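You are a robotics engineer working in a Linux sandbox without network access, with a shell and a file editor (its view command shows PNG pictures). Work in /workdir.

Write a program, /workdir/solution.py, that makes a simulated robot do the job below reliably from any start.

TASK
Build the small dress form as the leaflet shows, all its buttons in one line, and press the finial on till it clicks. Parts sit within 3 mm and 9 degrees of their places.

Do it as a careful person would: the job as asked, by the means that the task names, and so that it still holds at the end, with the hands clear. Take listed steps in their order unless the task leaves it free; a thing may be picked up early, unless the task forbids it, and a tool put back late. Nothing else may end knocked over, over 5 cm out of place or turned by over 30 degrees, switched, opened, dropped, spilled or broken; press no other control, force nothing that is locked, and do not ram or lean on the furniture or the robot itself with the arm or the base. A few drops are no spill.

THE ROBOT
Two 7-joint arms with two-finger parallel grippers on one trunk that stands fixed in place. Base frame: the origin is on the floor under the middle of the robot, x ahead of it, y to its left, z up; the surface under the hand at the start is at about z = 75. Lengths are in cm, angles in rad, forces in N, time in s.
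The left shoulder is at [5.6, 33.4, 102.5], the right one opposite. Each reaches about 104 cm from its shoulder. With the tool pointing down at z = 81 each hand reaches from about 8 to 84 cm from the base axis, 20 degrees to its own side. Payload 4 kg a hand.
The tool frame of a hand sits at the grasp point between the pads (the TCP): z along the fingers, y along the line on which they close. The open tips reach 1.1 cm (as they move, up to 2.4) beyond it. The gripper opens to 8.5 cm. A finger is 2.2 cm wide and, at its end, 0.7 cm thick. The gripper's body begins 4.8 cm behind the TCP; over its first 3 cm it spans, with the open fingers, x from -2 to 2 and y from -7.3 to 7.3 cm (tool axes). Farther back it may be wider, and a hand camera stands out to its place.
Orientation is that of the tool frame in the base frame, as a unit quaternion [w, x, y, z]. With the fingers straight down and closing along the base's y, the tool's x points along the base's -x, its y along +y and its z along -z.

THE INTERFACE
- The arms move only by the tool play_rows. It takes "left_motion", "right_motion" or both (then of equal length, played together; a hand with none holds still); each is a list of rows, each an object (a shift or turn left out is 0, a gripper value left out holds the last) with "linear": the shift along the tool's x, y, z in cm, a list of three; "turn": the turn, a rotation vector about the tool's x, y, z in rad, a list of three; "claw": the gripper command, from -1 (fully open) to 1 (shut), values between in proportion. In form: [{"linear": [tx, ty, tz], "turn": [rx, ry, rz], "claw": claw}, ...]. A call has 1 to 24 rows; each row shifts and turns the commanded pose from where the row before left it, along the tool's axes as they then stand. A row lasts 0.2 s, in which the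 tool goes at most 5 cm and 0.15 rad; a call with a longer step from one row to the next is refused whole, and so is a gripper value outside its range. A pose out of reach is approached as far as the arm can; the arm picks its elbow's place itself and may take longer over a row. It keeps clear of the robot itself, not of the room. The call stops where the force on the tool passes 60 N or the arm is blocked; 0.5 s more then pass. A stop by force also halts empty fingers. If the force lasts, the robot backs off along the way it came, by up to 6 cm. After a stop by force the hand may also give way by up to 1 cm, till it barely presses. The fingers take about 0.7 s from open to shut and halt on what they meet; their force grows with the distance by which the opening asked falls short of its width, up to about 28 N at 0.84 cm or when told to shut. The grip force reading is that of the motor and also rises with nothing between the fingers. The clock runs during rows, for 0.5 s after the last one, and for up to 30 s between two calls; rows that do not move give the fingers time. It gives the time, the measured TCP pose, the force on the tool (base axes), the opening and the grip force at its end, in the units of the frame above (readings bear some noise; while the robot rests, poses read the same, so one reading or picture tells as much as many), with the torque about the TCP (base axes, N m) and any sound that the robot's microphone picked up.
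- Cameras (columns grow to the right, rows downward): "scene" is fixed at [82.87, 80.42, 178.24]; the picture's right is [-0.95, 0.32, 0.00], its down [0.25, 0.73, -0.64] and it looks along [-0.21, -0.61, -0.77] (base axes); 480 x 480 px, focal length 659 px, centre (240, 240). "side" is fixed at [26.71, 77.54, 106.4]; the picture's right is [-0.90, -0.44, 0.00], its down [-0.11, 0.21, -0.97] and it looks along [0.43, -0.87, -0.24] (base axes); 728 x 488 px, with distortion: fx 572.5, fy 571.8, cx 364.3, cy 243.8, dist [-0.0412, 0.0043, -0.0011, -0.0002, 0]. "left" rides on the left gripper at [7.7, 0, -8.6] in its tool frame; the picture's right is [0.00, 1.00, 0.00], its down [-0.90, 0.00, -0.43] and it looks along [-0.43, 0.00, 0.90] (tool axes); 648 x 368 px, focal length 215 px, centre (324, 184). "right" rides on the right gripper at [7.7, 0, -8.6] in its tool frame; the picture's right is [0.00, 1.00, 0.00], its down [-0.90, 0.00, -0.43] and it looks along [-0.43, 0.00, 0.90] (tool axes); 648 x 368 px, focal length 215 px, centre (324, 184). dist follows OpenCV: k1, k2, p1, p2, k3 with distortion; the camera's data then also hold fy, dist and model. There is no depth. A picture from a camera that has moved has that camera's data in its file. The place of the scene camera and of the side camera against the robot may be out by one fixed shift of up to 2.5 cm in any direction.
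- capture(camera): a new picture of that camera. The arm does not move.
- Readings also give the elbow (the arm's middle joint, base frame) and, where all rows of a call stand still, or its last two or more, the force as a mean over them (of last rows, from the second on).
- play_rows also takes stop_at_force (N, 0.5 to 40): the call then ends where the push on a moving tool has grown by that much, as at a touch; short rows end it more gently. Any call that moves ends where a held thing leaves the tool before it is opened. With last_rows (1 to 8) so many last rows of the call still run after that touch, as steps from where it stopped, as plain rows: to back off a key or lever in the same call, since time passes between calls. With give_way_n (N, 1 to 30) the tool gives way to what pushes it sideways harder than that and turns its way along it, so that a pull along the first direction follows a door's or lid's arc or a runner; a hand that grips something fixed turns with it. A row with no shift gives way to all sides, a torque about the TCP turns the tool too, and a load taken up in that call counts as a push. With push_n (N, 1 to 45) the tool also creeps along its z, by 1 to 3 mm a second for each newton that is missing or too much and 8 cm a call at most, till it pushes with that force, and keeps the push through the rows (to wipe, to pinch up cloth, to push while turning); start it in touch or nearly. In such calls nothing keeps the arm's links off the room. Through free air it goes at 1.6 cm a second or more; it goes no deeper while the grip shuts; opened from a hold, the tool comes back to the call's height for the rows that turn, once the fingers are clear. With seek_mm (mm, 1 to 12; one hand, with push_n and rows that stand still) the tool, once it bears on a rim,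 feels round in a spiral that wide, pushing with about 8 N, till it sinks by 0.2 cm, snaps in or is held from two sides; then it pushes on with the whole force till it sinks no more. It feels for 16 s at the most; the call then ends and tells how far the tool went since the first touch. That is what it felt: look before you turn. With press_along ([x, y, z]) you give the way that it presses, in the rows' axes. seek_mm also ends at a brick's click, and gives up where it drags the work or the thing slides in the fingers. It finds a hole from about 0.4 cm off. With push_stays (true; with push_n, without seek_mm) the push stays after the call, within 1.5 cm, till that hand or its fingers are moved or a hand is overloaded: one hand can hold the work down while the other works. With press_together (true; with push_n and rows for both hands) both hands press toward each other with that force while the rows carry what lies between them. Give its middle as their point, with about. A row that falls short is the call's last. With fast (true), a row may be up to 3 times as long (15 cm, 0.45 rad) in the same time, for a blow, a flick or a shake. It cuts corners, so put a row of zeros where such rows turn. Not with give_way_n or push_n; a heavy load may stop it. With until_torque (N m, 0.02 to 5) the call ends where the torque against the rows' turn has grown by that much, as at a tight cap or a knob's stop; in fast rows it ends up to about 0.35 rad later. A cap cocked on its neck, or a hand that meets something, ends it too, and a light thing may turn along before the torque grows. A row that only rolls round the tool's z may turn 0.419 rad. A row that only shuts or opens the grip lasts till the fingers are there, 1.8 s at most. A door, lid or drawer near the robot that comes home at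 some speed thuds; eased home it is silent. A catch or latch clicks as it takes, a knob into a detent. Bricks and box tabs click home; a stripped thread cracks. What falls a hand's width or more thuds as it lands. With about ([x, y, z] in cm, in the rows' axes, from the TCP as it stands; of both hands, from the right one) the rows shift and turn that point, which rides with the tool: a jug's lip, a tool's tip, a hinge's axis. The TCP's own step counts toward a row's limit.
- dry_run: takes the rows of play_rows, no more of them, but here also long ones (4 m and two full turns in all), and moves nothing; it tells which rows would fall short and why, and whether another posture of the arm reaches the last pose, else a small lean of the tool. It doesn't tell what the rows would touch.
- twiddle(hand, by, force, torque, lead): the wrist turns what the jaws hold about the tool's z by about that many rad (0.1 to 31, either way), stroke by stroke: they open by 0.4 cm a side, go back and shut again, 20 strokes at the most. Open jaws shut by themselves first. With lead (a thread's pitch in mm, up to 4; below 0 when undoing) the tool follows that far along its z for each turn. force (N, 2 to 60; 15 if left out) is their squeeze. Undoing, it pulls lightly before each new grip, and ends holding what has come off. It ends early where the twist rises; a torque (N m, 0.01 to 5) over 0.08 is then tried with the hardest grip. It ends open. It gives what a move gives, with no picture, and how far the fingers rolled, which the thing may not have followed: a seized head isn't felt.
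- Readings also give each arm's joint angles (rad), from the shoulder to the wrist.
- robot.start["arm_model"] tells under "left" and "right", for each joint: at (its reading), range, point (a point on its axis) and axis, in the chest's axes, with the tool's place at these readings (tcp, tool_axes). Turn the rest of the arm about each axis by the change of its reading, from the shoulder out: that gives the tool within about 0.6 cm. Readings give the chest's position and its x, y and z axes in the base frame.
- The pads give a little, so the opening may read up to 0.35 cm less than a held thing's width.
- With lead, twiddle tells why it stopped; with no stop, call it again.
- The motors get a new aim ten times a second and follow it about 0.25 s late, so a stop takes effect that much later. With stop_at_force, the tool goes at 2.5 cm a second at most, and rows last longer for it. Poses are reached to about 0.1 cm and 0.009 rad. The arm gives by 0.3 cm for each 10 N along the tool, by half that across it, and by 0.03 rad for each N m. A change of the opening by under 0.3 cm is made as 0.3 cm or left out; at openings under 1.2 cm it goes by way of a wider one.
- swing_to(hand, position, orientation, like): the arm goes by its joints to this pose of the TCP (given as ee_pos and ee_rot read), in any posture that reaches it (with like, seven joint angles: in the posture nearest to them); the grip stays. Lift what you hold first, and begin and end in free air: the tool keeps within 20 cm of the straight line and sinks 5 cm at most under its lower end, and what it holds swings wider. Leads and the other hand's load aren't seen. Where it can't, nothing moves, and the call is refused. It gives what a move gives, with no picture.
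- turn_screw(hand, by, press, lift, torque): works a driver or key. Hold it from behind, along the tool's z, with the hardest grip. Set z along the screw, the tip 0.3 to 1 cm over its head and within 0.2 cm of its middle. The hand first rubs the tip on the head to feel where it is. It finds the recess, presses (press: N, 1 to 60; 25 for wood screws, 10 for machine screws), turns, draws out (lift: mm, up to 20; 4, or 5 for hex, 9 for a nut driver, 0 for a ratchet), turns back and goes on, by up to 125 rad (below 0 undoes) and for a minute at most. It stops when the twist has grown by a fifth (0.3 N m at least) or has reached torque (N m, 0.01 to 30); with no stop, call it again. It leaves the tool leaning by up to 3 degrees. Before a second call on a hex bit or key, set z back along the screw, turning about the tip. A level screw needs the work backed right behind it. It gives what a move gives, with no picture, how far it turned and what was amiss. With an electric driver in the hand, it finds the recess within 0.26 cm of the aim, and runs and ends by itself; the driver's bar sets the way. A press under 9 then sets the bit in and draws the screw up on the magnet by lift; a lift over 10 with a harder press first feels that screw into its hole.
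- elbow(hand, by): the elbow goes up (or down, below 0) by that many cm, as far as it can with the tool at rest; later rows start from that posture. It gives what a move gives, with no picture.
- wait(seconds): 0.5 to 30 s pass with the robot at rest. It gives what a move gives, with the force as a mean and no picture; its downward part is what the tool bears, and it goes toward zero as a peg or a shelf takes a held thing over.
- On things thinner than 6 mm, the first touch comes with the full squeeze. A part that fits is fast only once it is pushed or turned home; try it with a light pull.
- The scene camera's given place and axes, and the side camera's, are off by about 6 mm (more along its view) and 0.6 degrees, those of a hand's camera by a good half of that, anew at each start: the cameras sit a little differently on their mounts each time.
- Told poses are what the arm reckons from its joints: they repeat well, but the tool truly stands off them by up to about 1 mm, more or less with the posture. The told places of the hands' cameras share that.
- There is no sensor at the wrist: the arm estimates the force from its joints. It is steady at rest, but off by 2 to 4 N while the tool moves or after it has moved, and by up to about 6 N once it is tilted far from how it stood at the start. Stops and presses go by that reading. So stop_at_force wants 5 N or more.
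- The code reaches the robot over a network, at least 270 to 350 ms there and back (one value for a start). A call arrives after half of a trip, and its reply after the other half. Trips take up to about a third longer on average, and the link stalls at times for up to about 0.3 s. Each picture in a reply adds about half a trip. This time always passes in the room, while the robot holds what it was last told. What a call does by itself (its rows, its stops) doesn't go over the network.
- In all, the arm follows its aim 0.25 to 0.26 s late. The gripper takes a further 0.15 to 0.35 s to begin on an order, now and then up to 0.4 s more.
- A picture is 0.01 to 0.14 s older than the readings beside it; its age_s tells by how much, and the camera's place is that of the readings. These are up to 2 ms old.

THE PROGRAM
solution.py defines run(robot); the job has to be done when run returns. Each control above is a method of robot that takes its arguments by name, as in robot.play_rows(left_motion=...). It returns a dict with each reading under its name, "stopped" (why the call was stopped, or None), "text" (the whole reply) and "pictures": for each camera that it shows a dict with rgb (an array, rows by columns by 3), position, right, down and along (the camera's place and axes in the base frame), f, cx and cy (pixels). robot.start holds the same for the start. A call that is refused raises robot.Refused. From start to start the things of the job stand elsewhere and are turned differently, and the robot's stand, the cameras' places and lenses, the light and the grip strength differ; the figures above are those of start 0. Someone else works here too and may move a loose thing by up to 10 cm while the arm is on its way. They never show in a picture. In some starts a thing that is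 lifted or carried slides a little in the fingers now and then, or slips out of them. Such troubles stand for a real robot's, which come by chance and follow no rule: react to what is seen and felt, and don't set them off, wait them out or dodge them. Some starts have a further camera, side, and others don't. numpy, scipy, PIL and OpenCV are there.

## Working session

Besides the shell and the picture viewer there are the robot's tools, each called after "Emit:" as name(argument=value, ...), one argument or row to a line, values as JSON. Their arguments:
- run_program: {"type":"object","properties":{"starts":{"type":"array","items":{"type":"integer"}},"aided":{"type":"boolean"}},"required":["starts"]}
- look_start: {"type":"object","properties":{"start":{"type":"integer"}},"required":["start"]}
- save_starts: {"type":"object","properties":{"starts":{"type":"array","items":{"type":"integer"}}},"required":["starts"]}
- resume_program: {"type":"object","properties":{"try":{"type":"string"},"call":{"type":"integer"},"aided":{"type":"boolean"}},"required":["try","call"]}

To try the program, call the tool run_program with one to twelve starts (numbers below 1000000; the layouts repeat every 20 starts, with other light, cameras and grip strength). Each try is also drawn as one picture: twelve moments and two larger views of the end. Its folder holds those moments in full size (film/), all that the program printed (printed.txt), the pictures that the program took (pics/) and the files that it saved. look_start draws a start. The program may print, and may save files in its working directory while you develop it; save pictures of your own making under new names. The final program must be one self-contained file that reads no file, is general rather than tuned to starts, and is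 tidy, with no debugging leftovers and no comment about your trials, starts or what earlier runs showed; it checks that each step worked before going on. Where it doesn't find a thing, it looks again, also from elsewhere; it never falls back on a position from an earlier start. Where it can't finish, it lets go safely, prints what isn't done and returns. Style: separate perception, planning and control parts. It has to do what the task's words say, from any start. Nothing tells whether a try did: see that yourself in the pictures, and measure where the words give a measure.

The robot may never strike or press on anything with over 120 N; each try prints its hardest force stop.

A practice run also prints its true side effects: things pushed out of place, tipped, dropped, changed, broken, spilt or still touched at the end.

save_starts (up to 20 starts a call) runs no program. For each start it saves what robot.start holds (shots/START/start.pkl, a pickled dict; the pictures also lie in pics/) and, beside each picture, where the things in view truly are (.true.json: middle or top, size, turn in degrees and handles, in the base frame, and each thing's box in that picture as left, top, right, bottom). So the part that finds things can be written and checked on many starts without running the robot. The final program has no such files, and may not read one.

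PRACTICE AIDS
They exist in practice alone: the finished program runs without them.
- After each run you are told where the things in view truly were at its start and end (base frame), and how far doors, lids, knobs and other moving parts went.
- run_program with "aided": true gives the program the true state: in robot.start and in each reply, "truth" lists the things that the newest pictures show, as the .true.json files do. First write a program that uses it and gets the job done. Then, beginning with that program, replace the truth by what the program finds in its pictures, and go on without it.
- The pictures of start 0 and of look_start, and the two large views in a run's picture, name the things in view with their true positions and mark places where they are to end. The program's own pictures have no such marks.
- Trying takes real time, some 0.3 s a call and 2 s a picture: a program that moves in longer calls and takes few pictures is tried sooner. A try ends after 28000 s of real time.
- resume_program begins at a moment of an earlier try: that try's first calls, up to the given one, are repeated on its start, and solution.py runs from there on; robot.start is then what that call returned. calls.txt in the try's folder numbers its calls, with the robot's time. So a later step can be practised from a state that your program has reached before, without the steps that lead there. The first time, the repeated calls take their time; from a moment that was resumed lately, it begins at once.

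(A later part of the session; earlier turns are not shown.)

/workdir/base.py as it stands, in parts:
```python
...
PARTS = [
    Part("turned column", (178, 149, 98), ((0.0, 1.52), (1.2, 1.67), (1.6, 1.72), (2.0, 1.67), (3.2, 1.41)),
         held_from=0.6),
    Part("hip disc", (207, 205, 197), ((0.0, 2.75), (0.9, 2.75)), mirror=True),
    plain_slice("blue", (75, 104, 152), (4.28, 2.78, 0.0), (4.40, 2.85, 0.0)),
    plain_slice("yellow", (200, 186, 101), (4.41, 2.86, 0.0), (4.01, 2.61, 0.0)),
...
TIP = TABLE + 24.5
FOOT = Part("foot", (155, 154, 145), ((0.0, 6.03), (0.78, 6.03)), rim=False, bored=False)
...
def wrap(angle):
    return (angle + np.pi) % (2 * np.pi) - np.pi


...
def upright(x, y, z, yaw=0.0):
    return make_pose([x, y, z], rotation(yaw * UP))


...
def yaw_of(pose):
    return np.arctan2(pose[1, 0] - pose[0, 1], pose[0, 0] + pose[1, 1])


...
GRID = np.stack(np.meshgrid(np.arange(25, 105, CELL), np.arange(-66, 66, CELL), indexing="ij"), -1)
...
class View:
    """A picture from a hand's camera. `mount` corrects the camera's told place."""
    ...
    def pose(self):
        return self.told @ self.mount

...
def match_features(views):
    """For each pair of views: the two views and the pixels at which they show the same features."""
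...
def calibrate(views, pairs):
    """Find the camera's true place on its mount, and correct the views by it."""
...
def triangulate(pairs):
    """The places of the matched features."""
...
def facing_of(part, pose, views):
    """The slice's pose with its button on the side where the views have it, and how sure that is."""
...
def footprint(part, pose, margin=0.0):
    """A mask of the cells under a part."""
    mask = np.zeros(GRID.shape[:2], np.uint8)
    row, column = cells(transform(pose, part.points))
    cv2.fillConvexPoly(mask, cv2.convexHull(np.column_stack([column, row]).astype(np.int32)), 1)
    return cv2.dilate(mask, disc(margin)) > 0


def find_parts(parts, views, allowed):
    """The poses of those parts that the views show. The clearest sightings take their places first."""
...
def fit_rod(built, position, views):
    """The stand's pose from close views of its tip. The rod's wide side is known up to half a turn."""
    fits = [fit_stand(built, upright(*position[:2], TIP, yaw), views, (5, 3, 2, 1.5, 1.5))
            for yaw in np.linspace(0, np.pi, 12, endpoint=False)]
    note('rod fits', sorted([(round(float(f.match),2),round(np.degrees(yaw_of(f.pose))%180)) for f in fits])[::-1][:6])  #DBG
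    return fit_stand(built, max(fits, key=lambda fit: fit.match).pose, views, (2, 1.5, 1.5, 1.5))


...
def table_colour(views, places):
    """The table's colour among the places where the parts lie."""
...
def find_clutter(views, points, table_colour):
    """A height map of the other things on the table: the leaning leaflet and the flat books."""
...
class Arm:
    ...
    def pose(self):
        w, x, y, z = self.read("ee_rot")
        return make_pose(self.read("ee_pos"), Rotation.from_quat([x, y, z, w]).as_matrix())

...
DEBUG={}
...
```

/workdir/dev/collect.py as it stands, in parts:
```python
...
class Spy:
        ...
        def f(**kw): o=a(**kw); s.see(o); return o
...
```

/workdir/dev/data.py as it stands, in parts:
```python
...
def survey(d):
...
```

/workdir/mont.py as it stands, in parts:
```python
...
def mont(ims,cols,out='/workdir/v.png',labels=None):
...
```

Emit:
run_program(
  starts=[40,41,42,43,44,45,46,47,48,49],
  aided=true,
)

```text
start 40: the program ran to its end; ended at 193 s after 94 calls; force stops 0; side effects: none; picture: runs/008_start40/film.png
truly, at the start (base frame, cm): dress form foot middle [64.3, 3.8, 87.2], turned 87.0 degrees; turned column middle [77.9, -8.6, 76.6], turned -151.0 degrees; hip disc middle [50.9, 3.1, 75.4], turned 46.0 degrees; blue slice middle [67.1, 27.0, 75.8], turned -79.0 degrees; yellow slice middle [46.9, -29.5, 75.8], turned -22.0 degrees; green slice middle [50.0, 17.3, 75.8], turned -63.0 degrees; pink slice middle [76.1, 31.5, 75.8], turned 174.0 degrees; purple slice middle [48.2, -15.7, 75.8], turned 78.0 degrees; orange slice middle [76.5, 8.1, 75.8], turned 116.0 degrees; teal slice middle [57.2, -18.5, 75.8], turned -112.0 degrees; red slice middle [56.8, 33.7,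 75.8], turned 21.0 degrees; cream shoulder slice middle [59.2, 23.5, 76.0], turned -93.0 degrees; neck piece middle [60.9, -6.4, 75.7], turned 42.0 degrees; neck ring middle [55.5, -37.6, 75.4], turned -173.0 degrees; top finial middle [69.4, -32.8, 76.3], turned 134.0 degrees; book middle [77.3, -20.7, 78.9], turned -96.0 degrees
truly, at the end (base frame, cm): dress form foot middle [64.3, 3.8, 87.2], turned 87.0 degrees; turned column middle [77.9, -8.6, 76.6], turned -151.0 degrees; hip disc middle [50.9, 3.1, 75.4], turned 46.0 degrees; blue slice middle [67.1, 27.0, 75.8], turned -79.0 degrees; yellow slice middle [46.9, -29.5, 75.8], turned -22.0 degrees; green slice middle [50.0, 17.3, 75.8], turned -63.0 degrees; pink slice middle [76.1, 31.5, 75.8], turned 174.0 degrees; purple slice middle [48.2, -15.7, 75.8], turned 78.0 degrees; orange slice middle [76.5, 8.1, 75.8], turned 116.0 degrees; teal slice middle [57.2, -18.5, 75.8], turned -112.0 degrees; red slice middle [56.8, 33.7, 75.8], turned 21.0 degrees; cream shoulder slice middle [59.2, 23.5, 76.0], turned -93.0 degrees; neck piece middle [60.9, -6.4, 75.7], turned 42.0 degrees; neck ring middle [55.5, -37.6, 75.4], turned -173.0 degrees; top finial middle [69.4, -32.8, 76.3], turned 134.0 degrees; book middle [77.3, -20.7, 78.9], turned -96.0 degrees

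start 41: the program ran to its end; ended at 191 s after 94 calls; force stops 0; side effects: none; picture: runs/008_start41/film.png
truly, at the start (base frame, cm): dress form foot middle [67.1, 6.2, 87.2], turned 5.0 degrees; turned column middle [56.5, 8.6, 76.6], turned -54.0 degrees; hip disc middle [46.6, 3.7, 75.4], turned -174.0 degrees; blue slice middle [59.8, 34.5, 75.8], turned -44.0 degrees; yellow slice middle [54.0, -14.2, 75.8], turned -69.0 degrees; green slice middle [47.5, 20.4, 75.8], turned 84.0 degrees; pink slice middle [76.3, 31.4, 75.8], turned 22.0 degrees; purple slice middle [54.7, -2.6, 75.8], turned 177.0 degrees; orange slice middle [71.3, 20.6, 75.8], turned -100.0 degrees; teal slice middle [74.5, -31.5, 75.8], turned 161.0 degrees; red slice middle [48.2, 37.4, 75.8], turned -25.0 degrees; cream shoulder slice middle [61.0, 22.1, 76.0], turned -64.0 degrees; neck piece middle [76.9, 7.6, 75.7], turned -65.0 degrees; neck ring middle [67.9, -5.0, 75.4], turned -131.0 degrees; top finial middle [51.5, -37.3, 76.3], turned -11.0 degrees; book middle [77.3, -15.7, 78.9], turned -96.0 degrees
truly, at the end (base frame, cm): dress form foot middle [67.1, 6.2, 87.2], turned 5.0 degrees; turned column middle [56.5, 8.6, 76.6], turned -54.0 degrees; hip disc middle [46.6, 3.7, 75.4], turned -174.0 degrees; blue slice middle [59.8, 34.5, 75.8], turned -44.0 degrees; yellow slice middle [54.0, -14.2, 75.8], turned -69.0 degrees; green slice middle [47.5, 20.4, 75.8], turned 84.0 degrees; pink slice middle [76.3, 31.4, 75.8], turned 22.0 degrees; purple slice middle [54.7, -2.6, 75.8], turned 177.0 degrees; orange slice middle [71.3, 20.6, 75.8], turned -100.0 degrees; teal slice middle [74.5, -31.5, 75.8], turned 161.0 degrees; red slice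 middle [48.2, 37.4, 75.8], turned -25.0 degrees; cream shoulder slice middle [61.0, 22.1, 76.0], turned -64.0 degrees; neck piece middle [76.9, 7.6, 75.7], turned -65.0 degrees; neck ring middle [67.9, -5.0, 75.4], turned -131.0 degrees; top finial middle [51.5, -37.3, 76.3], turned -11.0 degrees; book middle [77.3, -15.7, 78.9], turned -96.0 degrees

start 42: the program ran to its end; ended at 201 s after 94 calls; force stops 0; side effects: none; picture: runs/008_start42/film.png
truly, at the start (base frame, cm): dress form foot middle [55.8, 2.0, 87.2], turned -177.0 degrees; turned column middle [62.9, 13.1, 76.6], turned -156.0 degrees; hip disc middle [42.0, 3.3, 75.4], turned -138.0 degrees; blue slice middle [59.6, 38.7, 75.8], turned -106.0 degrees; yellow slice middle [47.3, -17.3, 75.8], turned -149.0 degrees; green slice middle [49.5, 23.5, 75.8], turned 126.0 degrees; pink slice middle [70.6, 34.2, 75.8], turned -53.0 degrees; purple slice middle [42.6, -6.5, 75.8], turned -174.0 degrees; orange slice middle [60.9, 28.2, 75.8], turned -169.0 degrees; teal slice middle [70.7, 7.9, 75.8], turned -109.0 degrees; red slice middle [45.1, 35.9, 75.8], turned -132.0 degrees; cream shoulder slice middle [49.3, 12.6, 76.0], turned -173.0 degrees; neck piece middle [70.8, 25.0, 75.7], turned 47.0 degrees; neck ring middle [58.4, -32.9, 75.4], turned 61.0 degrees; top finial middle [52.9, -9.3, 76.3], turned -45.0 degrees; book middle [72.3, -15.7, 78.9], turned -96.0 degrees
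truly, at the end (base frame, cm): dress form foot middle [55.8, 2.0, 87.2], turned -177.0 degrees; turned column middle [62.9, 13.1, 76.6], turned -156.0 degrees; hip disc middle [42.0, 3.3, 75.4], turned -138.0 degrees; blue slice middle [59.6, 38.7, 75.8], turned -106.0 degrees; yellow slice middle [47.3, -17.3, 75.8], turned -149.0 degrees; green slice middle [49.5, 23.5, 75.8], turned 126.0 degrees; pink slice middle [70.6, 34.2, 75.8], turned -53.0 degrees; purple slice middle [42.6, -6.5, 75.8], turned -174.0 degrees; orange slice middle [60.9, 28.2, 75.8], turned -169.0 degrees; teal slice middle [70.7, 7.9, 75.8], turned -109.0 degrees; red slice middle [45.1, 35.9, 75.8], turned -132.0 degrees; cream shoulder slice middle [49.3, 12.6, 76.0], turned -173.0 degrees; neck piece middle [70.8, 25.0, 75.7], turned 47.0 degrees; neck ring middle [58.4, -32.9, 75.4], turned 61.0 degrees; top finial middle [52.9, -9.3, 76.3], turned -45.0 degrees; book middle [72.3, -15.7, 78.9], turned -96.0 degrees

start 43: the program ran to its end; ended at 196 s after 94 calls; force stops 0; side effects: none; picture: runs/008_start43/film.png
truly, at the start (base frame, cm): dress form foot middle [63.8, -1.5, 87.2], turned 166.0 degrees; turned column middle [59.9, -14.9, 76.6], turned -93.0 degrees; hip disc middle [46.1, -2.3, 75.4], turned 50.0 degrees; blue slice middle [71.6, 32.0, 75.8], turned 9.0 degrees; yellow slice middle [49.6, -28.7, 75.8], turned -3.0 degrees; green slice middle [49.3, 12.7, 75.8], turned 99.0 degrees; pink slice middle [71.5, 23.9, 75.8], turned 2.0 degrees; purple slice middle [50.6, -19.5, 75.8], turned 86.0 degrees; orange slice middle [67.7, 12.7, 75.8], turned 75.0 degrees; teal slice middle [61.2, -24.6, 75.8], turned -102.0 degrees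; red slice middle [59.4, 27.8, 75.8], turned -151.0 degrees; cream shoulder slice middle [58.0, 17.2, 76.0], turned -91.0 degrees; neck piece middle [79.6, -8.3, 75.7], turned -71.0 degrees; neck ring middle [46.7, -45.2, 75.4], turned 9.0 degrees; top finial middle [54.9, -42.3, 76.3], turned -72.0 degrees; book middle [77.3, -20.7, 78.9], turned -96.0 degrees
truly, at the end (base frame, cm): dress form foot middle [63.8, -1.5, 87.2], turned 166.0 degrees; turned column middle [59.9, -14.9, 76.6], turned -93.0 degrees; hip disc middle [46.1, -2.3, 75.4], turned 50.0 degrees; blue slice middle [71.6, 32.0, 75.8], turned 9.0 degrees; yellow slice middle [49.6, -28.7, 75.8], turned -3.0 degrees; green slice middle [49.3, 12.7, 75.8], turned 99.0 degrees; pink slice middle [71.5, 23.9, 75.8], turned 2.0 degrees; purple slice middle [50.6, -19.5, 75.8], turned 86.0 degrees; orange slice middle [67.7, 12.7, 75.8], turned 75.0 degrees; teal slice middle [61.2, -24.6, 75.8], turned -102.0 degrees; red slice middle [59.4, 27.8, 75.8], turned -151.0 degrees; cream shoulder slice middle [58.0, 17.2, 76.0], turned -91.0 degrees; neck piece middle [79.6, -8.3, 75.7], turned -71.0 degrees; neck ring middle [46.7, -45.2, 75.4], turned 9.0 degrees; top finial middle [54.9, -42.3, 76.3], turned -72.0 degrees; book middle [77.3, -20.7, 78.9], turned -96.0 degrees

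start 44: the program ran to its end; ended at 187 s after 94 calls; force stops 0; side effects: none; picture: runs/008_start44/film.png
truly, at the start (base frame, cm): dress form foot middle [71.7, -7.2, 87.2], turned 40.0 degrees; turned column middle [48.4, -1.4, 76.6], turned -47.0 degrees; hip disc middle [62.5, -21.5, 75.4], turned 107.0 degrees; blue slice middle [60.0, 26.8, 75.8], turned -85.0 degrees; yellow slice middle [57.4, -46.9, 75.8], turned -27.0 degrees; green slice middle [49.6, 10.4, 75.8], turned -74.0 degrees; pink slice middle [76.3, 26.3, 75.8], turned -57.0 degrees; purple slice middle [49.6, -11.2, 75.8], turned 111.0 degrees; orange slice middle [68.9, 10.7, 75.8], turned -34.0 degrees; teal slice middle [51.3, -36.2, 75.8], turned 143.0 degrees; red slice middle [50.0, 27.4, 75.8], turned 27.0 degrees; cream shoulder slice middle [57.9, 7.0, 76.0], turned -80.0 degrees; neck piece middle [77.7, 8.9, 75.7], turned 9.0 degrees; neck ring middle [71.9, -36.9, 75.4], turned -109.0 degrees; top finial middle [57.9, -14.9, 76.3], turned 102.0 degrees
truly, at the end (base frame, cm): dress form foot middle [71.7, -7.2, 87.2], turned 40.0 degrees; turned column middle [48.4, -1.4, 76.6], turned -47.0 degrees; hip disc middle [62.5, -21.5, 75.4], turned 107.0 degrees; blue slice middle [60.0, 26.8, 75.8], turned -85.0 degrees; yellow slice middle [57.4, -46.9, 75.8], turned -27.0 degrees; green slice middle [49.6, 10.4, 75.8], turned -74.0 degrees; pink slice middle [76.3, 26.3, 75.8], turned -57.0 degrees; purple slice middle [49.6, -11.2, 75.8], turned 111.0 degrees; orange slice middle [68.9, 10.7, 75.8], turned -34.0 degrees; teal slice middle [51.3, -36.2, 75.8], turned 143.0 degrees; red slice middle [50.0, 27.4, 75.8], turned 27.0 degrees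; cream shoulder slice middle [57.9, 7.0, 76.0], turned -80.0 degrees; neck piece middle [77.7, 8.9, 75.7], turned 9.0 degrees; neck ring middle [71.9, -36.9, 75.4], turned -109.0 degrees; top finial middle [57.9, -14.9, 76.3], turned 102.0 degrees; book middle [77.3, -25.7, 78.9], turned -96.0 degrees

start 45: the program ran to its end; ended at 192 s after 94 calls; force stops 0; side effects: none; picture: runs/008_start45/film.png
truly, at the start (base frame, cm): dress form foot middle [65.9, 8.6, 87.2], turned -100.0 degrees; turned column middle [62.1, -6.4, 76.6], turned -28.0 degrees; hip disc middle [59.8, -15.5, 75.4], turned 136.0 degrees; blue slice middle [52.3, 31.1, 75.8], turned 51.0 degrees; yellow slice middle [55.2, -42.7, 75.8], turned 96.0 degrees; green slice middle [51.0, 13.8, 75.8], turned -123.0 degrees; pink slice middle [65.8, 38.9, 75.8], turned 28.0 degrees; purple slice middle [51.9, -6.0, 75.8], turned -27.0 degrees; orange slice middle [64.5, 28.7, 75.8], turned -127.0 degrees; teal slice middle [55.3, -25.0, 75.8], turned 168.0 degrees; red slice middle [76.1, 38.1, 75.8], turned 117.0 degrees; cream shoulder slice middle [77.3, 17.9, 76.0], turned -100.0 degrees; neck piece middle [76.9, -1.1, 75.7], turned 25.0 degrees; neck ring middle [73.1, -30.7, 75.4], turned -128.0 degrees; top finial middle [51.1, -33.2, 76.3], turned -162.0 degrees
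truly, at the end (base frame, cm): dress form foot middle [65.9, 8.6, 87.2], turned -100.0 degrees; turned column middle [62.1, -6.4, 76.6], turned -28.0 degrees; hip disc middle [59.8, -15.5, 75.4], turned 136.0 degrees; blue slice middle [52.3, 31.1, 75.8], turned 51.0 degrees; yellow slice middle [55.2, -42.7, 75.8], turned 96.0 degrees; green slice middle [51.0, 13.8, 75.8], turned -123.0 degrees; pink slice middle [65.8, 38.9, 75.8], turned 28.0 degrees; purple slice middle [51.9, -6.0, 75.8], turned -27.0 degrees; orange slice middle [64.5, 28.7, 75.8], turned -127.0 degrees; teal slice middle [55.3, -25.0, 75.8], turned 168.0 degrees; red slice middle [76.1, 38.1, 75.8], turned 117.0 degrees; cream shoulder slice middle [77.3, 17.9, 76.0], turned -100.0 degrees; neck piece middle [76.9, -1.1, 75.7], turned 25.0 degrees; neck ring middle [73.1, -30.7, 75.4], turned -128.0 degrees; top finial middle [51.1, -33.2, 76.3], turned -162.0 degrees; book middle [77.3, -15.7, 78.9], turned -96.0 degrees

start 46: the program ran to its end; ended at 189 s after 94 calls; force stops 0; side effects: none; picture: runs/008_start46/film.png
truly, at the start (base frame, cm): dress form foot middle [71.8, -9.6, 87.2], turned -89.0 degrees; turned column middle [60.8, -4.9, 76.6], turned -19.0 degrees; hip disc middle [69.1, 2.3, 75.4], turned 61.0 degrees; blue slice middle [65.8, 28.5, 75.8], turned -89.0 degrees; yellow slice middle [75.5, -38.6, 75.8], turned -6.0 degrees; green slice middle [57.2, 9.2, 75.8], turned -85.0 degrees; pink slice middle [75.8, 28.3, 75.8], turned 50.0 degrees; purple slice middle [65.4, -34.6, 75.8], turned 69.0 degrees; orange slice middle [80.9, 4.1, 75.8], turned -158.0 degrees; teal slice middle [64.2, -23.3, 75.8], turned 43.0 degrees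; red slice middle [54.3, 24.1, 75.8], turned 174.0 degrees; cream shoulder slice middle [70.4, 12.7, 76.0], turned 124.0 degrees; neck piece middle [83.6, 11.3, 75.7], turned 93.0 degrees; neck ring middle [54.0, -30.4, 75.4], turned -35.0 degrees; top finial middle [54.1, -38.6, 76.3], turned 73.0 degrees; book middle [82.3, -25.7, 78.9], turned -96.0 degrees
truly, at the end (base frame, cm): dress form foot middle [71.8, -9.6, 87.2], turned -89.0 degrees; turned column middle [60.8, -4.9, 76.6], turned -19.0 degrees; hip disc middle [69.1, 2.3, 75.4], turned 61.0 degrees; blue slice middle [65.8, 28.5, 75.8], turned -89.0 degrees; yellow slice middle [75.5, -38.6, 75.8], turned -6.0 degrees; green slice middle [57.2, 9.2, 75.8], turned -85.0 degrees; pink slice middle [75.8, 28.3, 75.8], turned 50.0 degrees; purple slice middle [65.4, -34.6, 75.8], turned 69.0 degrees; orange slice middle [80.9, 4.1, 75.8], turned -158.0 degrees; teal slice middle [64.2, -23.3, 75.8], turned 43.0 degrees; red slice middle [54.3, 24.1, 75.8], turned 174.0 degrees; cream shoulder slice middle [70.4, 12.7, 76.0], turned 124.0 degrees; neck piece middle [83.6, 11.3, 75.7], turned 93.0 degrees; neck ring middle [54.0, -30.4, 75.4], turned -35.0 degrees; top finial middle [54.1, -38.6, 76.3], turned 73.0 degrees; book middle [82.3, -25.7, 78.9], turned -96.0 degrees

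start 47: the program ran to its end; ended at 186 s after 94 calls; force stops 0; side effects: none; picture: runs/008_start47/film.png
truly, at the start (base frame, cm): dress form foot middle [51.8, -0.5, 87.2], turned 172.0 degrees; turned column middle [73.1, -32.7, 76.6], turned 5.0 degrees; hip disc middle [62.5, -15.9, 75.4], turned 108.0 degrees; blue slice middle [58.4, 24.7, 75.8], turned -3.0 degrees; yellow slice middle [53.0, -45.6, 75.8], turned -161.0 degrees; green slice middle [49.2, 12.1, 75.8], turned 24.0 degrees; pink slice middle [68.2, 32.9, 75.8], turned 72.0 degrees; purple slice middle [63.9, -2.5, 75.8], turned -106.0 degrees; orange slice middle [74.3, 8.1, 75.8], turned 137.0 degrees; teal slice middle [59.7, -27.3, 75.8], turned -174.0 degrees; red slice middle [53.3, 34.0, 75.8], turned -92.0 degrees; cream shoulder slice middle [63.1, 14.5, 76.0], turned 14.0 degrees; neck piece middle [73.3, -1.4, 75.7], turned 131.0 degrees; neck ring middle [51.9, -20.4, 75.4], turned 160.0 degrees; top finial middle [49.6, -33.0, 76.3], turned -153.0 degrees; book middle [77.3, -20.7, 78.9], turned -96.0 degrees
truly, at the end (base frame, cm): dress form foot middle [51.8, -0.5, 87.2], turned 172.0 degrees; turned column middle [73.1, -32.7, 76.6], turned 5.0 degrees; hip disc middle [62.5, -15.9, 75.4], turned 108.0 degrees; blue slice middle [58.4, 24.7, 75.8], turned -3.0 degrees; yellow slice middle [53.0, -45.6, 75.8], turned -161.0 degrees; green slice middle [49.2, 12.1, 75.8], turned 24.0 degrees; pink slice middle [68.2, 32.9, 75.8], turned 72.0 degrees; purple slice middle [63.9, -2.5, 75.8], turned -106.0 degrees; orange slice middle [74.3, 8.1, 75.8], turned 137.0 degrees; teal slice middle [59.7, -27.3, 75.8], turned -174.0 degrees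; red slice middle [53.3, 34.0, 75.8], turned -92.0 degrees; cream shoulder slice middle [63.1, 14.5, 76.0], turned 14.0 degrees; neck piece middle [73.3, -1.4, 75.7], turned 131.0 degrees; neck ring middle [51.9, -20.4, 75.4], turned 160.0 degrees; top finial middle [49.6, -33.0, 76.3], turned -153.0 degrees; book middle [77.3, -20.7, 78.9], turned -96.0 degrees

start 48: the program ran to its end; ended at 195 s after 94 calls; force stops 0; side effects: none; picture: runs/008_start48/film.png
truly, at the start (base frame, cm): dress form foot middle [68.6, 7.0, 87.2], turned -91.0 degrees; turned column middle [62.6, -32.8, 76.6], turned -23.0 degrees; hip disc middle [55.7, 12.6, 75.4], turned -135.0 degrees; blue slice middle [65.2, 32.0, 75.8], turned 78.0 degrees; yellow slice middle [57.9, -17.9, 75.8], turned 130.0 degrees; green slice middle [53.1, 26.3, 75.8], turned -31.0 degrees; pink slice middle [77.1, 36.6, 75.8], turned -115.0 degrees; purple slice middle [58.0, -5.3, 75.8], turned -51.0 degrees; orange slice middle [77.3, 22.1, 75.8], turned 100.0 degrees; teal slice middle [58.8, -44.3, 75.8], turned 122.0 degrees; red slice middle [55.1, 38.6, 75.8], turned -21.0 degrees; cream shoulder slice middle [65.6, 16.9, 76.0], turned 179.0 degrees; neck piece middle [81.5, -1.0, 75.7], turned -21.0 degrees; neck ring middle [61.1, -26.5, 75.4], turned -4.0 degrees; top finial middle [72.9, -26.5, 76.3], turned 164.0 degrees
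truly, at the end (base frame, cm): dress form foot middle [68.6, 7.0, 87.2], turned -91.0 degrees; turned column middle [62.6, -32.8, 76.6], turned -23.0 degrees; hip disc middle [55.7, 12.6, 75.4], turned -135.0 degrees; blue slice middle [65.2, 32.0, 75.8], turned 78.0 degrees; yellow slice middle [57.9, -17.9, 75.8], turned 130.0 degrees; green slice middle [53.1, 26.3, 75.8], turned -31.0 degrees; pink slice middle [77.1, 36.6, 75.8], turned -115.0 degrees; purple slice middle [58.0, -5.3, 75.8], turned -51.0 degrees; orange slice middle [77.3, 22.1, 75.8], turned 100.0 degrees; teal slice middle [58.8, -44.3, 75.8], turned 122.0 degrees; red slice middle [55.1, 38.6, 75.8], turned -21.0 degrees; cream shoulder slice middle [65.6, 16.9, 76.0], turned 179.0 degrees; neck piece middle [81.5, -1.0, 75.7], turned -21.0 degrees; neck ring middle [61.1, -26.5, 75.4], turned -4.0 degrees; top finial middle [72.9, -26.5, 76.3], turned 164.0 degrees; book middle [82.3, -15.7, 78.9], turned -96.0 degrees

start 49: the program ran to its end; ended at 197 s after 94 calls; force stops 0; side effects: none; picture: runs/008_start49/film.png
truly, at the start (base frame, cm): dress form foot middle [64.7, 0.8, 87.2], turned -94.0 degrees; turned column middle [73.9, 11.6, 76.6], turned 60.0 degrees; hip disc middle [52.9, -6.4, 75.4], turned 2.0 degrees; blue slice middle [64.1, 33.1, 75.8], turned -116.0 degrees; yellow slice middle [57.1, -41.7, 75.8], turned 23.0 degrees; green slice middle [48.6, 3.9, 75.8], turned -129.0 degrees; pink slice middle [66.5, 21.1, 75.8], turned 106.0 degrees; purple slice middle [54.7, -14.9, 75.8], turned -117.0 degrees; orange slice middle [48.1, 16.3, 75.8], turned 45.0 degrees; teal slice middle [50.1, -27.4, 75.8], turned -168.0 degrees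; red slice middle [48.3, 29.7, 75.8], turned -164.0 degrees; cream shoulder slice middle [63.7, 11.2, 76.0], turned 174.0 degrees; neck piece middle [58.0, 18.4, 75.7], turned -17.0 degrees; neck ring middle [70.2, -38.1, 75.4], turned 27.0 degrees; top finial middle [62.1, -31.7, 76.3], turned 79.0 degrees; book middle [77.3, -20.7, 78.9], turned -96.0 degrees
truly, at the end (base frame, cm): dress form foot middle [64.7, 0.8, 87.2], turned -94.0 degrees; turned column middle [73.9, 11.6, 76.6], turned 60.0 degrees; hip disc middle [52.9, -6.4, 75.4], turned 2.0 degrees; blue slice middle [64.1, 33.1, 75.8], turned -116.0 degrees; yellow slice middle [57.1, -41.7, 75.8], turned 23.0 degrees; green slice middle [48.6, 3.9, 75.8], turned -129.0 degrees; pink slice middle [66.5, 21.1, 75.8], turned 106.0 degrees; purple slice middle [54.7, -14.9, 75.8], turned -117.0 degrees; orange slice middle [48.1, 16.3, 75.8], turned 45.0 degrees; teal slice middle [50.1, -27.4, 75.8], turned -168.0 degrees; red slice middle [48.3, 29.7, 75.8], turned -164.0 degrees; cream shoulder slice middle [63.7, 11.2, 76.0], turned 174.0 degrees; neck piece middle [58.0, 18.4, 75.7], turned -17.0 degrees; neck ring middle [70.2, -38.1, 75.4], turned 27.0 degrees; top finial middle [62.1, -31.7, 76.3], turned 79.0 degrees; book middle [77.3, -20.7, 78.9], turned -96.0 degrees
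```

```bash
cd /workdir
cat > dev/mkscenes.py <<'E'
import sys; sys.path.insert(0,'/workdir')
from dev.data import *
OUT={}
def scene(d,V,pts,T):
    DEBUG.clear(); F=find_parts(PARTS+[FOOT],V,np.ones(GRID.shape[:2],bool)); msg=''
    for p in PARTS+[FOOT]:
        t=T[NAME[p.name]]
        if p not in F: msg+=' MISS '+p.name; continue
        if p.keyed:
            F[p],sure=facing_of(p,F[p],V)
            if sure<2.5 or abs(wrap(yaw_of(F[p])-np.radians(t['yaw'])))>.07: msg+=' %s sure %.1f err %.0f'%(p.name,sure,np.degrees(wrap(yaw_of(F[p])-np.radians(t['yaw']))))
        if np.linalg.norm(F[p][:2,3]-t['centre'][:2])>.8 or DEBUG[p.name]<.45 or DEBUG.get(('false',p.name),0)>.3: msg+=' %s err %.1f score %.2f false %.2f'%(p.name,np.linalg.norm(F[p][:2,3]-t['centre'][:2]),DEBUG[p.name],DEBUG.get(('false',p.name),0))
    pl=[p[:3,3] for p in F.values()]; tc=table_colour(V,pl); f=F.pop(FOOT)
    OUT[int(d.split('start')[1])]=dict(stand=upright(*f[:2,3],TIP,np.radians(T['dress form foot']['yaw'])),clutter=find_clutter(V,pts,tc).astype(np.float32),places=pl,lying={p.name:q for p,q in F.items()})
    print(d[-7:],tc,msg,flush=True)
for d in sorted(glob.glob('/workdir/runs/008_*')):
    D=pickle.load(open(d+'/survey.pkl','rb')); V=[];pts=[]
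    for side in('right','left'):
        W=[View(*x) for x in D[side,0]]; pr=match_features(W); M[d,side]=calibrate(W,pr); pts.append(triangulate(pr)); V+=W
    scene(d,V,np.vstack(pts),D['T'])
pickle.dump(M,open('/workdir/mounts.pkl','wb')); P=pickle.load(open('/workdir/cloud.pkl','rb'))
for d in RUNS:
    if int(d.split('start')[1])%20>9: V,T,B=survey(d); scene(d,V,P[d],T)
pickle.dump(OUT,open('/workdir/scenes.pkl','wb'))
E
python dev/mkscenes.py; cat > t.py <<'E'
from dev.data import *
SC=pickle.load(open('scenes.pkl','rb')); ims=[]
for d in sorted(glob.glob('/workdir/runs/008_*')):
    D=pickle.load(open(d+'/survey.pkl','rb')); V=[x and View(*x,M[d,D['side']]) for x in D['rod']]; t=D['T']['dress form foot']; sc=SC[int(d[-2:])]; o=[]
    for sel in (range(9),(1,3,5),(0,2,3,4),(3,6,7,8),(1,5,6),(0,1,5,6)):
        W=[V[k] for k in sel if V[k]]; f=fit_rod([],sc['stand'][:3,3],W); o.append(np.degrees(wrap(2*(yaw_of(f.pose)-np.radians(t['yaw'])))/2))
    print(d[-2:],[k for k in range(9) if not V[k]],np.array(o).round(1),round(f.match,2),f.pose[:3,3]-t['centre']-[0,0,12.25])
    im=cv2.applyColorMap(np.uint8(np.clip((sc['clutter']-75)*8.5,0,255)),cv2.COLORMAP_TURBO)
    for p in PARTS:
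        if p.name in sc['lying']: im[footprint(p,sc['lying'][p.name])]=p.colour[::-1]
    im[footprint(FOOT,sc['stand'])]=128; ims.append(im[::-1,::-1])
mont(ims[:9],3)
E
python t.py; head -20 log.txt; rm log.txt
```

```text
start40 [80.55 57.41 42.69]  shoulder slice sure 2.0 err 0
start41 [93.86 63.33 44.62] 
start42 [71.63 48.52 35.86]  foot err 0.1 score 0.56 false 0.35
start43 [93.11 66.41 53.06]  shoulder slice sure 1.6 err -0
start44 [113.18  73.62  48.06]  shoulder slice sure 2.0 err -0 neck ring err 0.0 score 0.37 false 0.11
start45 [111.72  72.34  47.45] 
start46 [96.54 67.59 46.47] 
start47 [97.68 71.8  51.86] 
start48 [121.15  76.28  48.71] 
start49 [91.47 60.78 43.2 ]  finial err 0.1 score 0.63 false 0.34
start13 [84.8  58.42 42.41] 
start31 [113.4   79.68  56.29] 
start35 [94.27 65.94 47.12]  shoulder slice sure 1.9 err -1
start37 [92.16 62.31 44.22]  shoulder slice sure 1.8 err 0
start39 [93.55 63.22 42.04] 
40 [] [0.8 1.1 0.6 1.1 1.1 0.6] 0.91 [ 0.12 -0.07  0.03]
41 [] [ 0.4 -0.1 -0.4  1.1  0.1  2. ] 0.9 [0.01 0.07 0.05]
42 [] [0.7 0.7 0.1 0.6 0.9 1. ] 0.9 [-0.05 -0.    0.06]
43 [] [-0.9 -0.9  1.8 -1.2 -1.4 -0.1] 0.89 [ 0.03 -0.05  0.11]
44 [] [ 0.2 -0.9  0.8  0.7 -0.6  0.8] 0.89 [0.03 0.06 0.07]
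45 [] [-0.3  1.2 -0.8 -0.3  1.1 -0.4] 0.92 [ 0.01 -0.04  0.06]
46 [] [-0.3 -0.8  0.6 -0.8 -0.6 -0.4] 0.92 [0.09 0.09 0.06]
47 [] [ 0.5  1.2 -1.7  0.9  1.   0.7] 0.93 [0.16 0.13 0.05]
48 [] [ 0.   1.4 -0.5  3.3  0.4  0.9] 0.9 [0.05 0.05 0.05]
49 [] [ 1.   1.4 -1.6  1.6  1.   0.5] 0.88 [0.04 0.04 0.05]
rod fits [(0.91, 89), (0.91, 88), (0.91, 87), (0.79, 133), (0.77, 147), (0.77, 124)]
rod fits [(0.93, 88), (0.93, 85), (0.92, 91), (0.88, 133), (0.88, 129), (0.82, 147)]
rod fits [(0.93, 90), (0.92, 87), (0.92, 85), (0.83, 46), (0.81, 52), (0.81, 32)]
rod fits [(0.89, 88), (0.89, 83), (0.88, 94), (0.83, 135), (0.83, 65), (0.82, 121)]
rod fits [(0.91, 91), (0.91, 88), (0.91, 85), (0.86, 133), (0.84, 130), (0.79, 65)]
rod fits [(0.92, 85), (0.91, 91), (0.91, 88), (0.8, 132), (0.8, 66), (0.77, 124)]
rod fits [(0.9, 6), (0.9, 5), (0.9, 3), (0.8, 125), (0.8, 31), (0.79, 59)]
rod fits [(0.91, 4), (0.89, 8), (0.86, 43), (0.83, 34), (0.81, 172), (0.81, 74)]
rod fits [(0.9, 9), (0.9, 4), (0.89, 179), (0.86, 22), (0.85, 124), (0.84, 132)]
rod fits [(0.92, 8), (0.92, 4), (0.85, 176), (0.83, 71), (0.83, 31), (0.82, 151)]
rod fits [(0.91, 4), (0.89, 10), (0.87, 178), (0.83, 45), (0.81, 34), (0.8, 74)]
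rod fits [(0.9, 6), (0.89, 9), (0.89, 2), (0.83, 64), (0.81, 72), (0.81, 46)]
rod fits [(0.9, 5), (0.9, 2), (0.89, 3), (0.82, 20), (0.77, 61), (0.77, 39)]
rod fits [(0.89, 7), (0.89, 3), (0.85, 26), (0.82, 175), (0.8, 41), (0.75, 128)]
rod fits [(0.9, 9), (0.9, 2), (0.88, 176), (0.86, 109), (0.85, 116), (0.85, 100)]
rod fits [(0.92, 3), (0.89, 177), (0.88, 10), (0.84, 59), (0.84, 46), (0.81, 30)]
rod fits [(0.87, 180), (0.87, 3), (0.86, 8), (0.83, 25), (0.79, 41), (0.76, 69)]
rod fits [(0.9, 4), (0.9, 1), (0.89, 7), (0.83, 24), (0.82, 45), (0.8, 62)]
rod fits [(0.89, 167), (0.89, 158), (0.88, 165), (0.85, 153), (0.82, 176), (0.77, 43)]
rod fits [(0.88, 169), (0.88, 164), (0.85, 156), (0.78, 145), (0.76, 33), (0.74, 106)]
```

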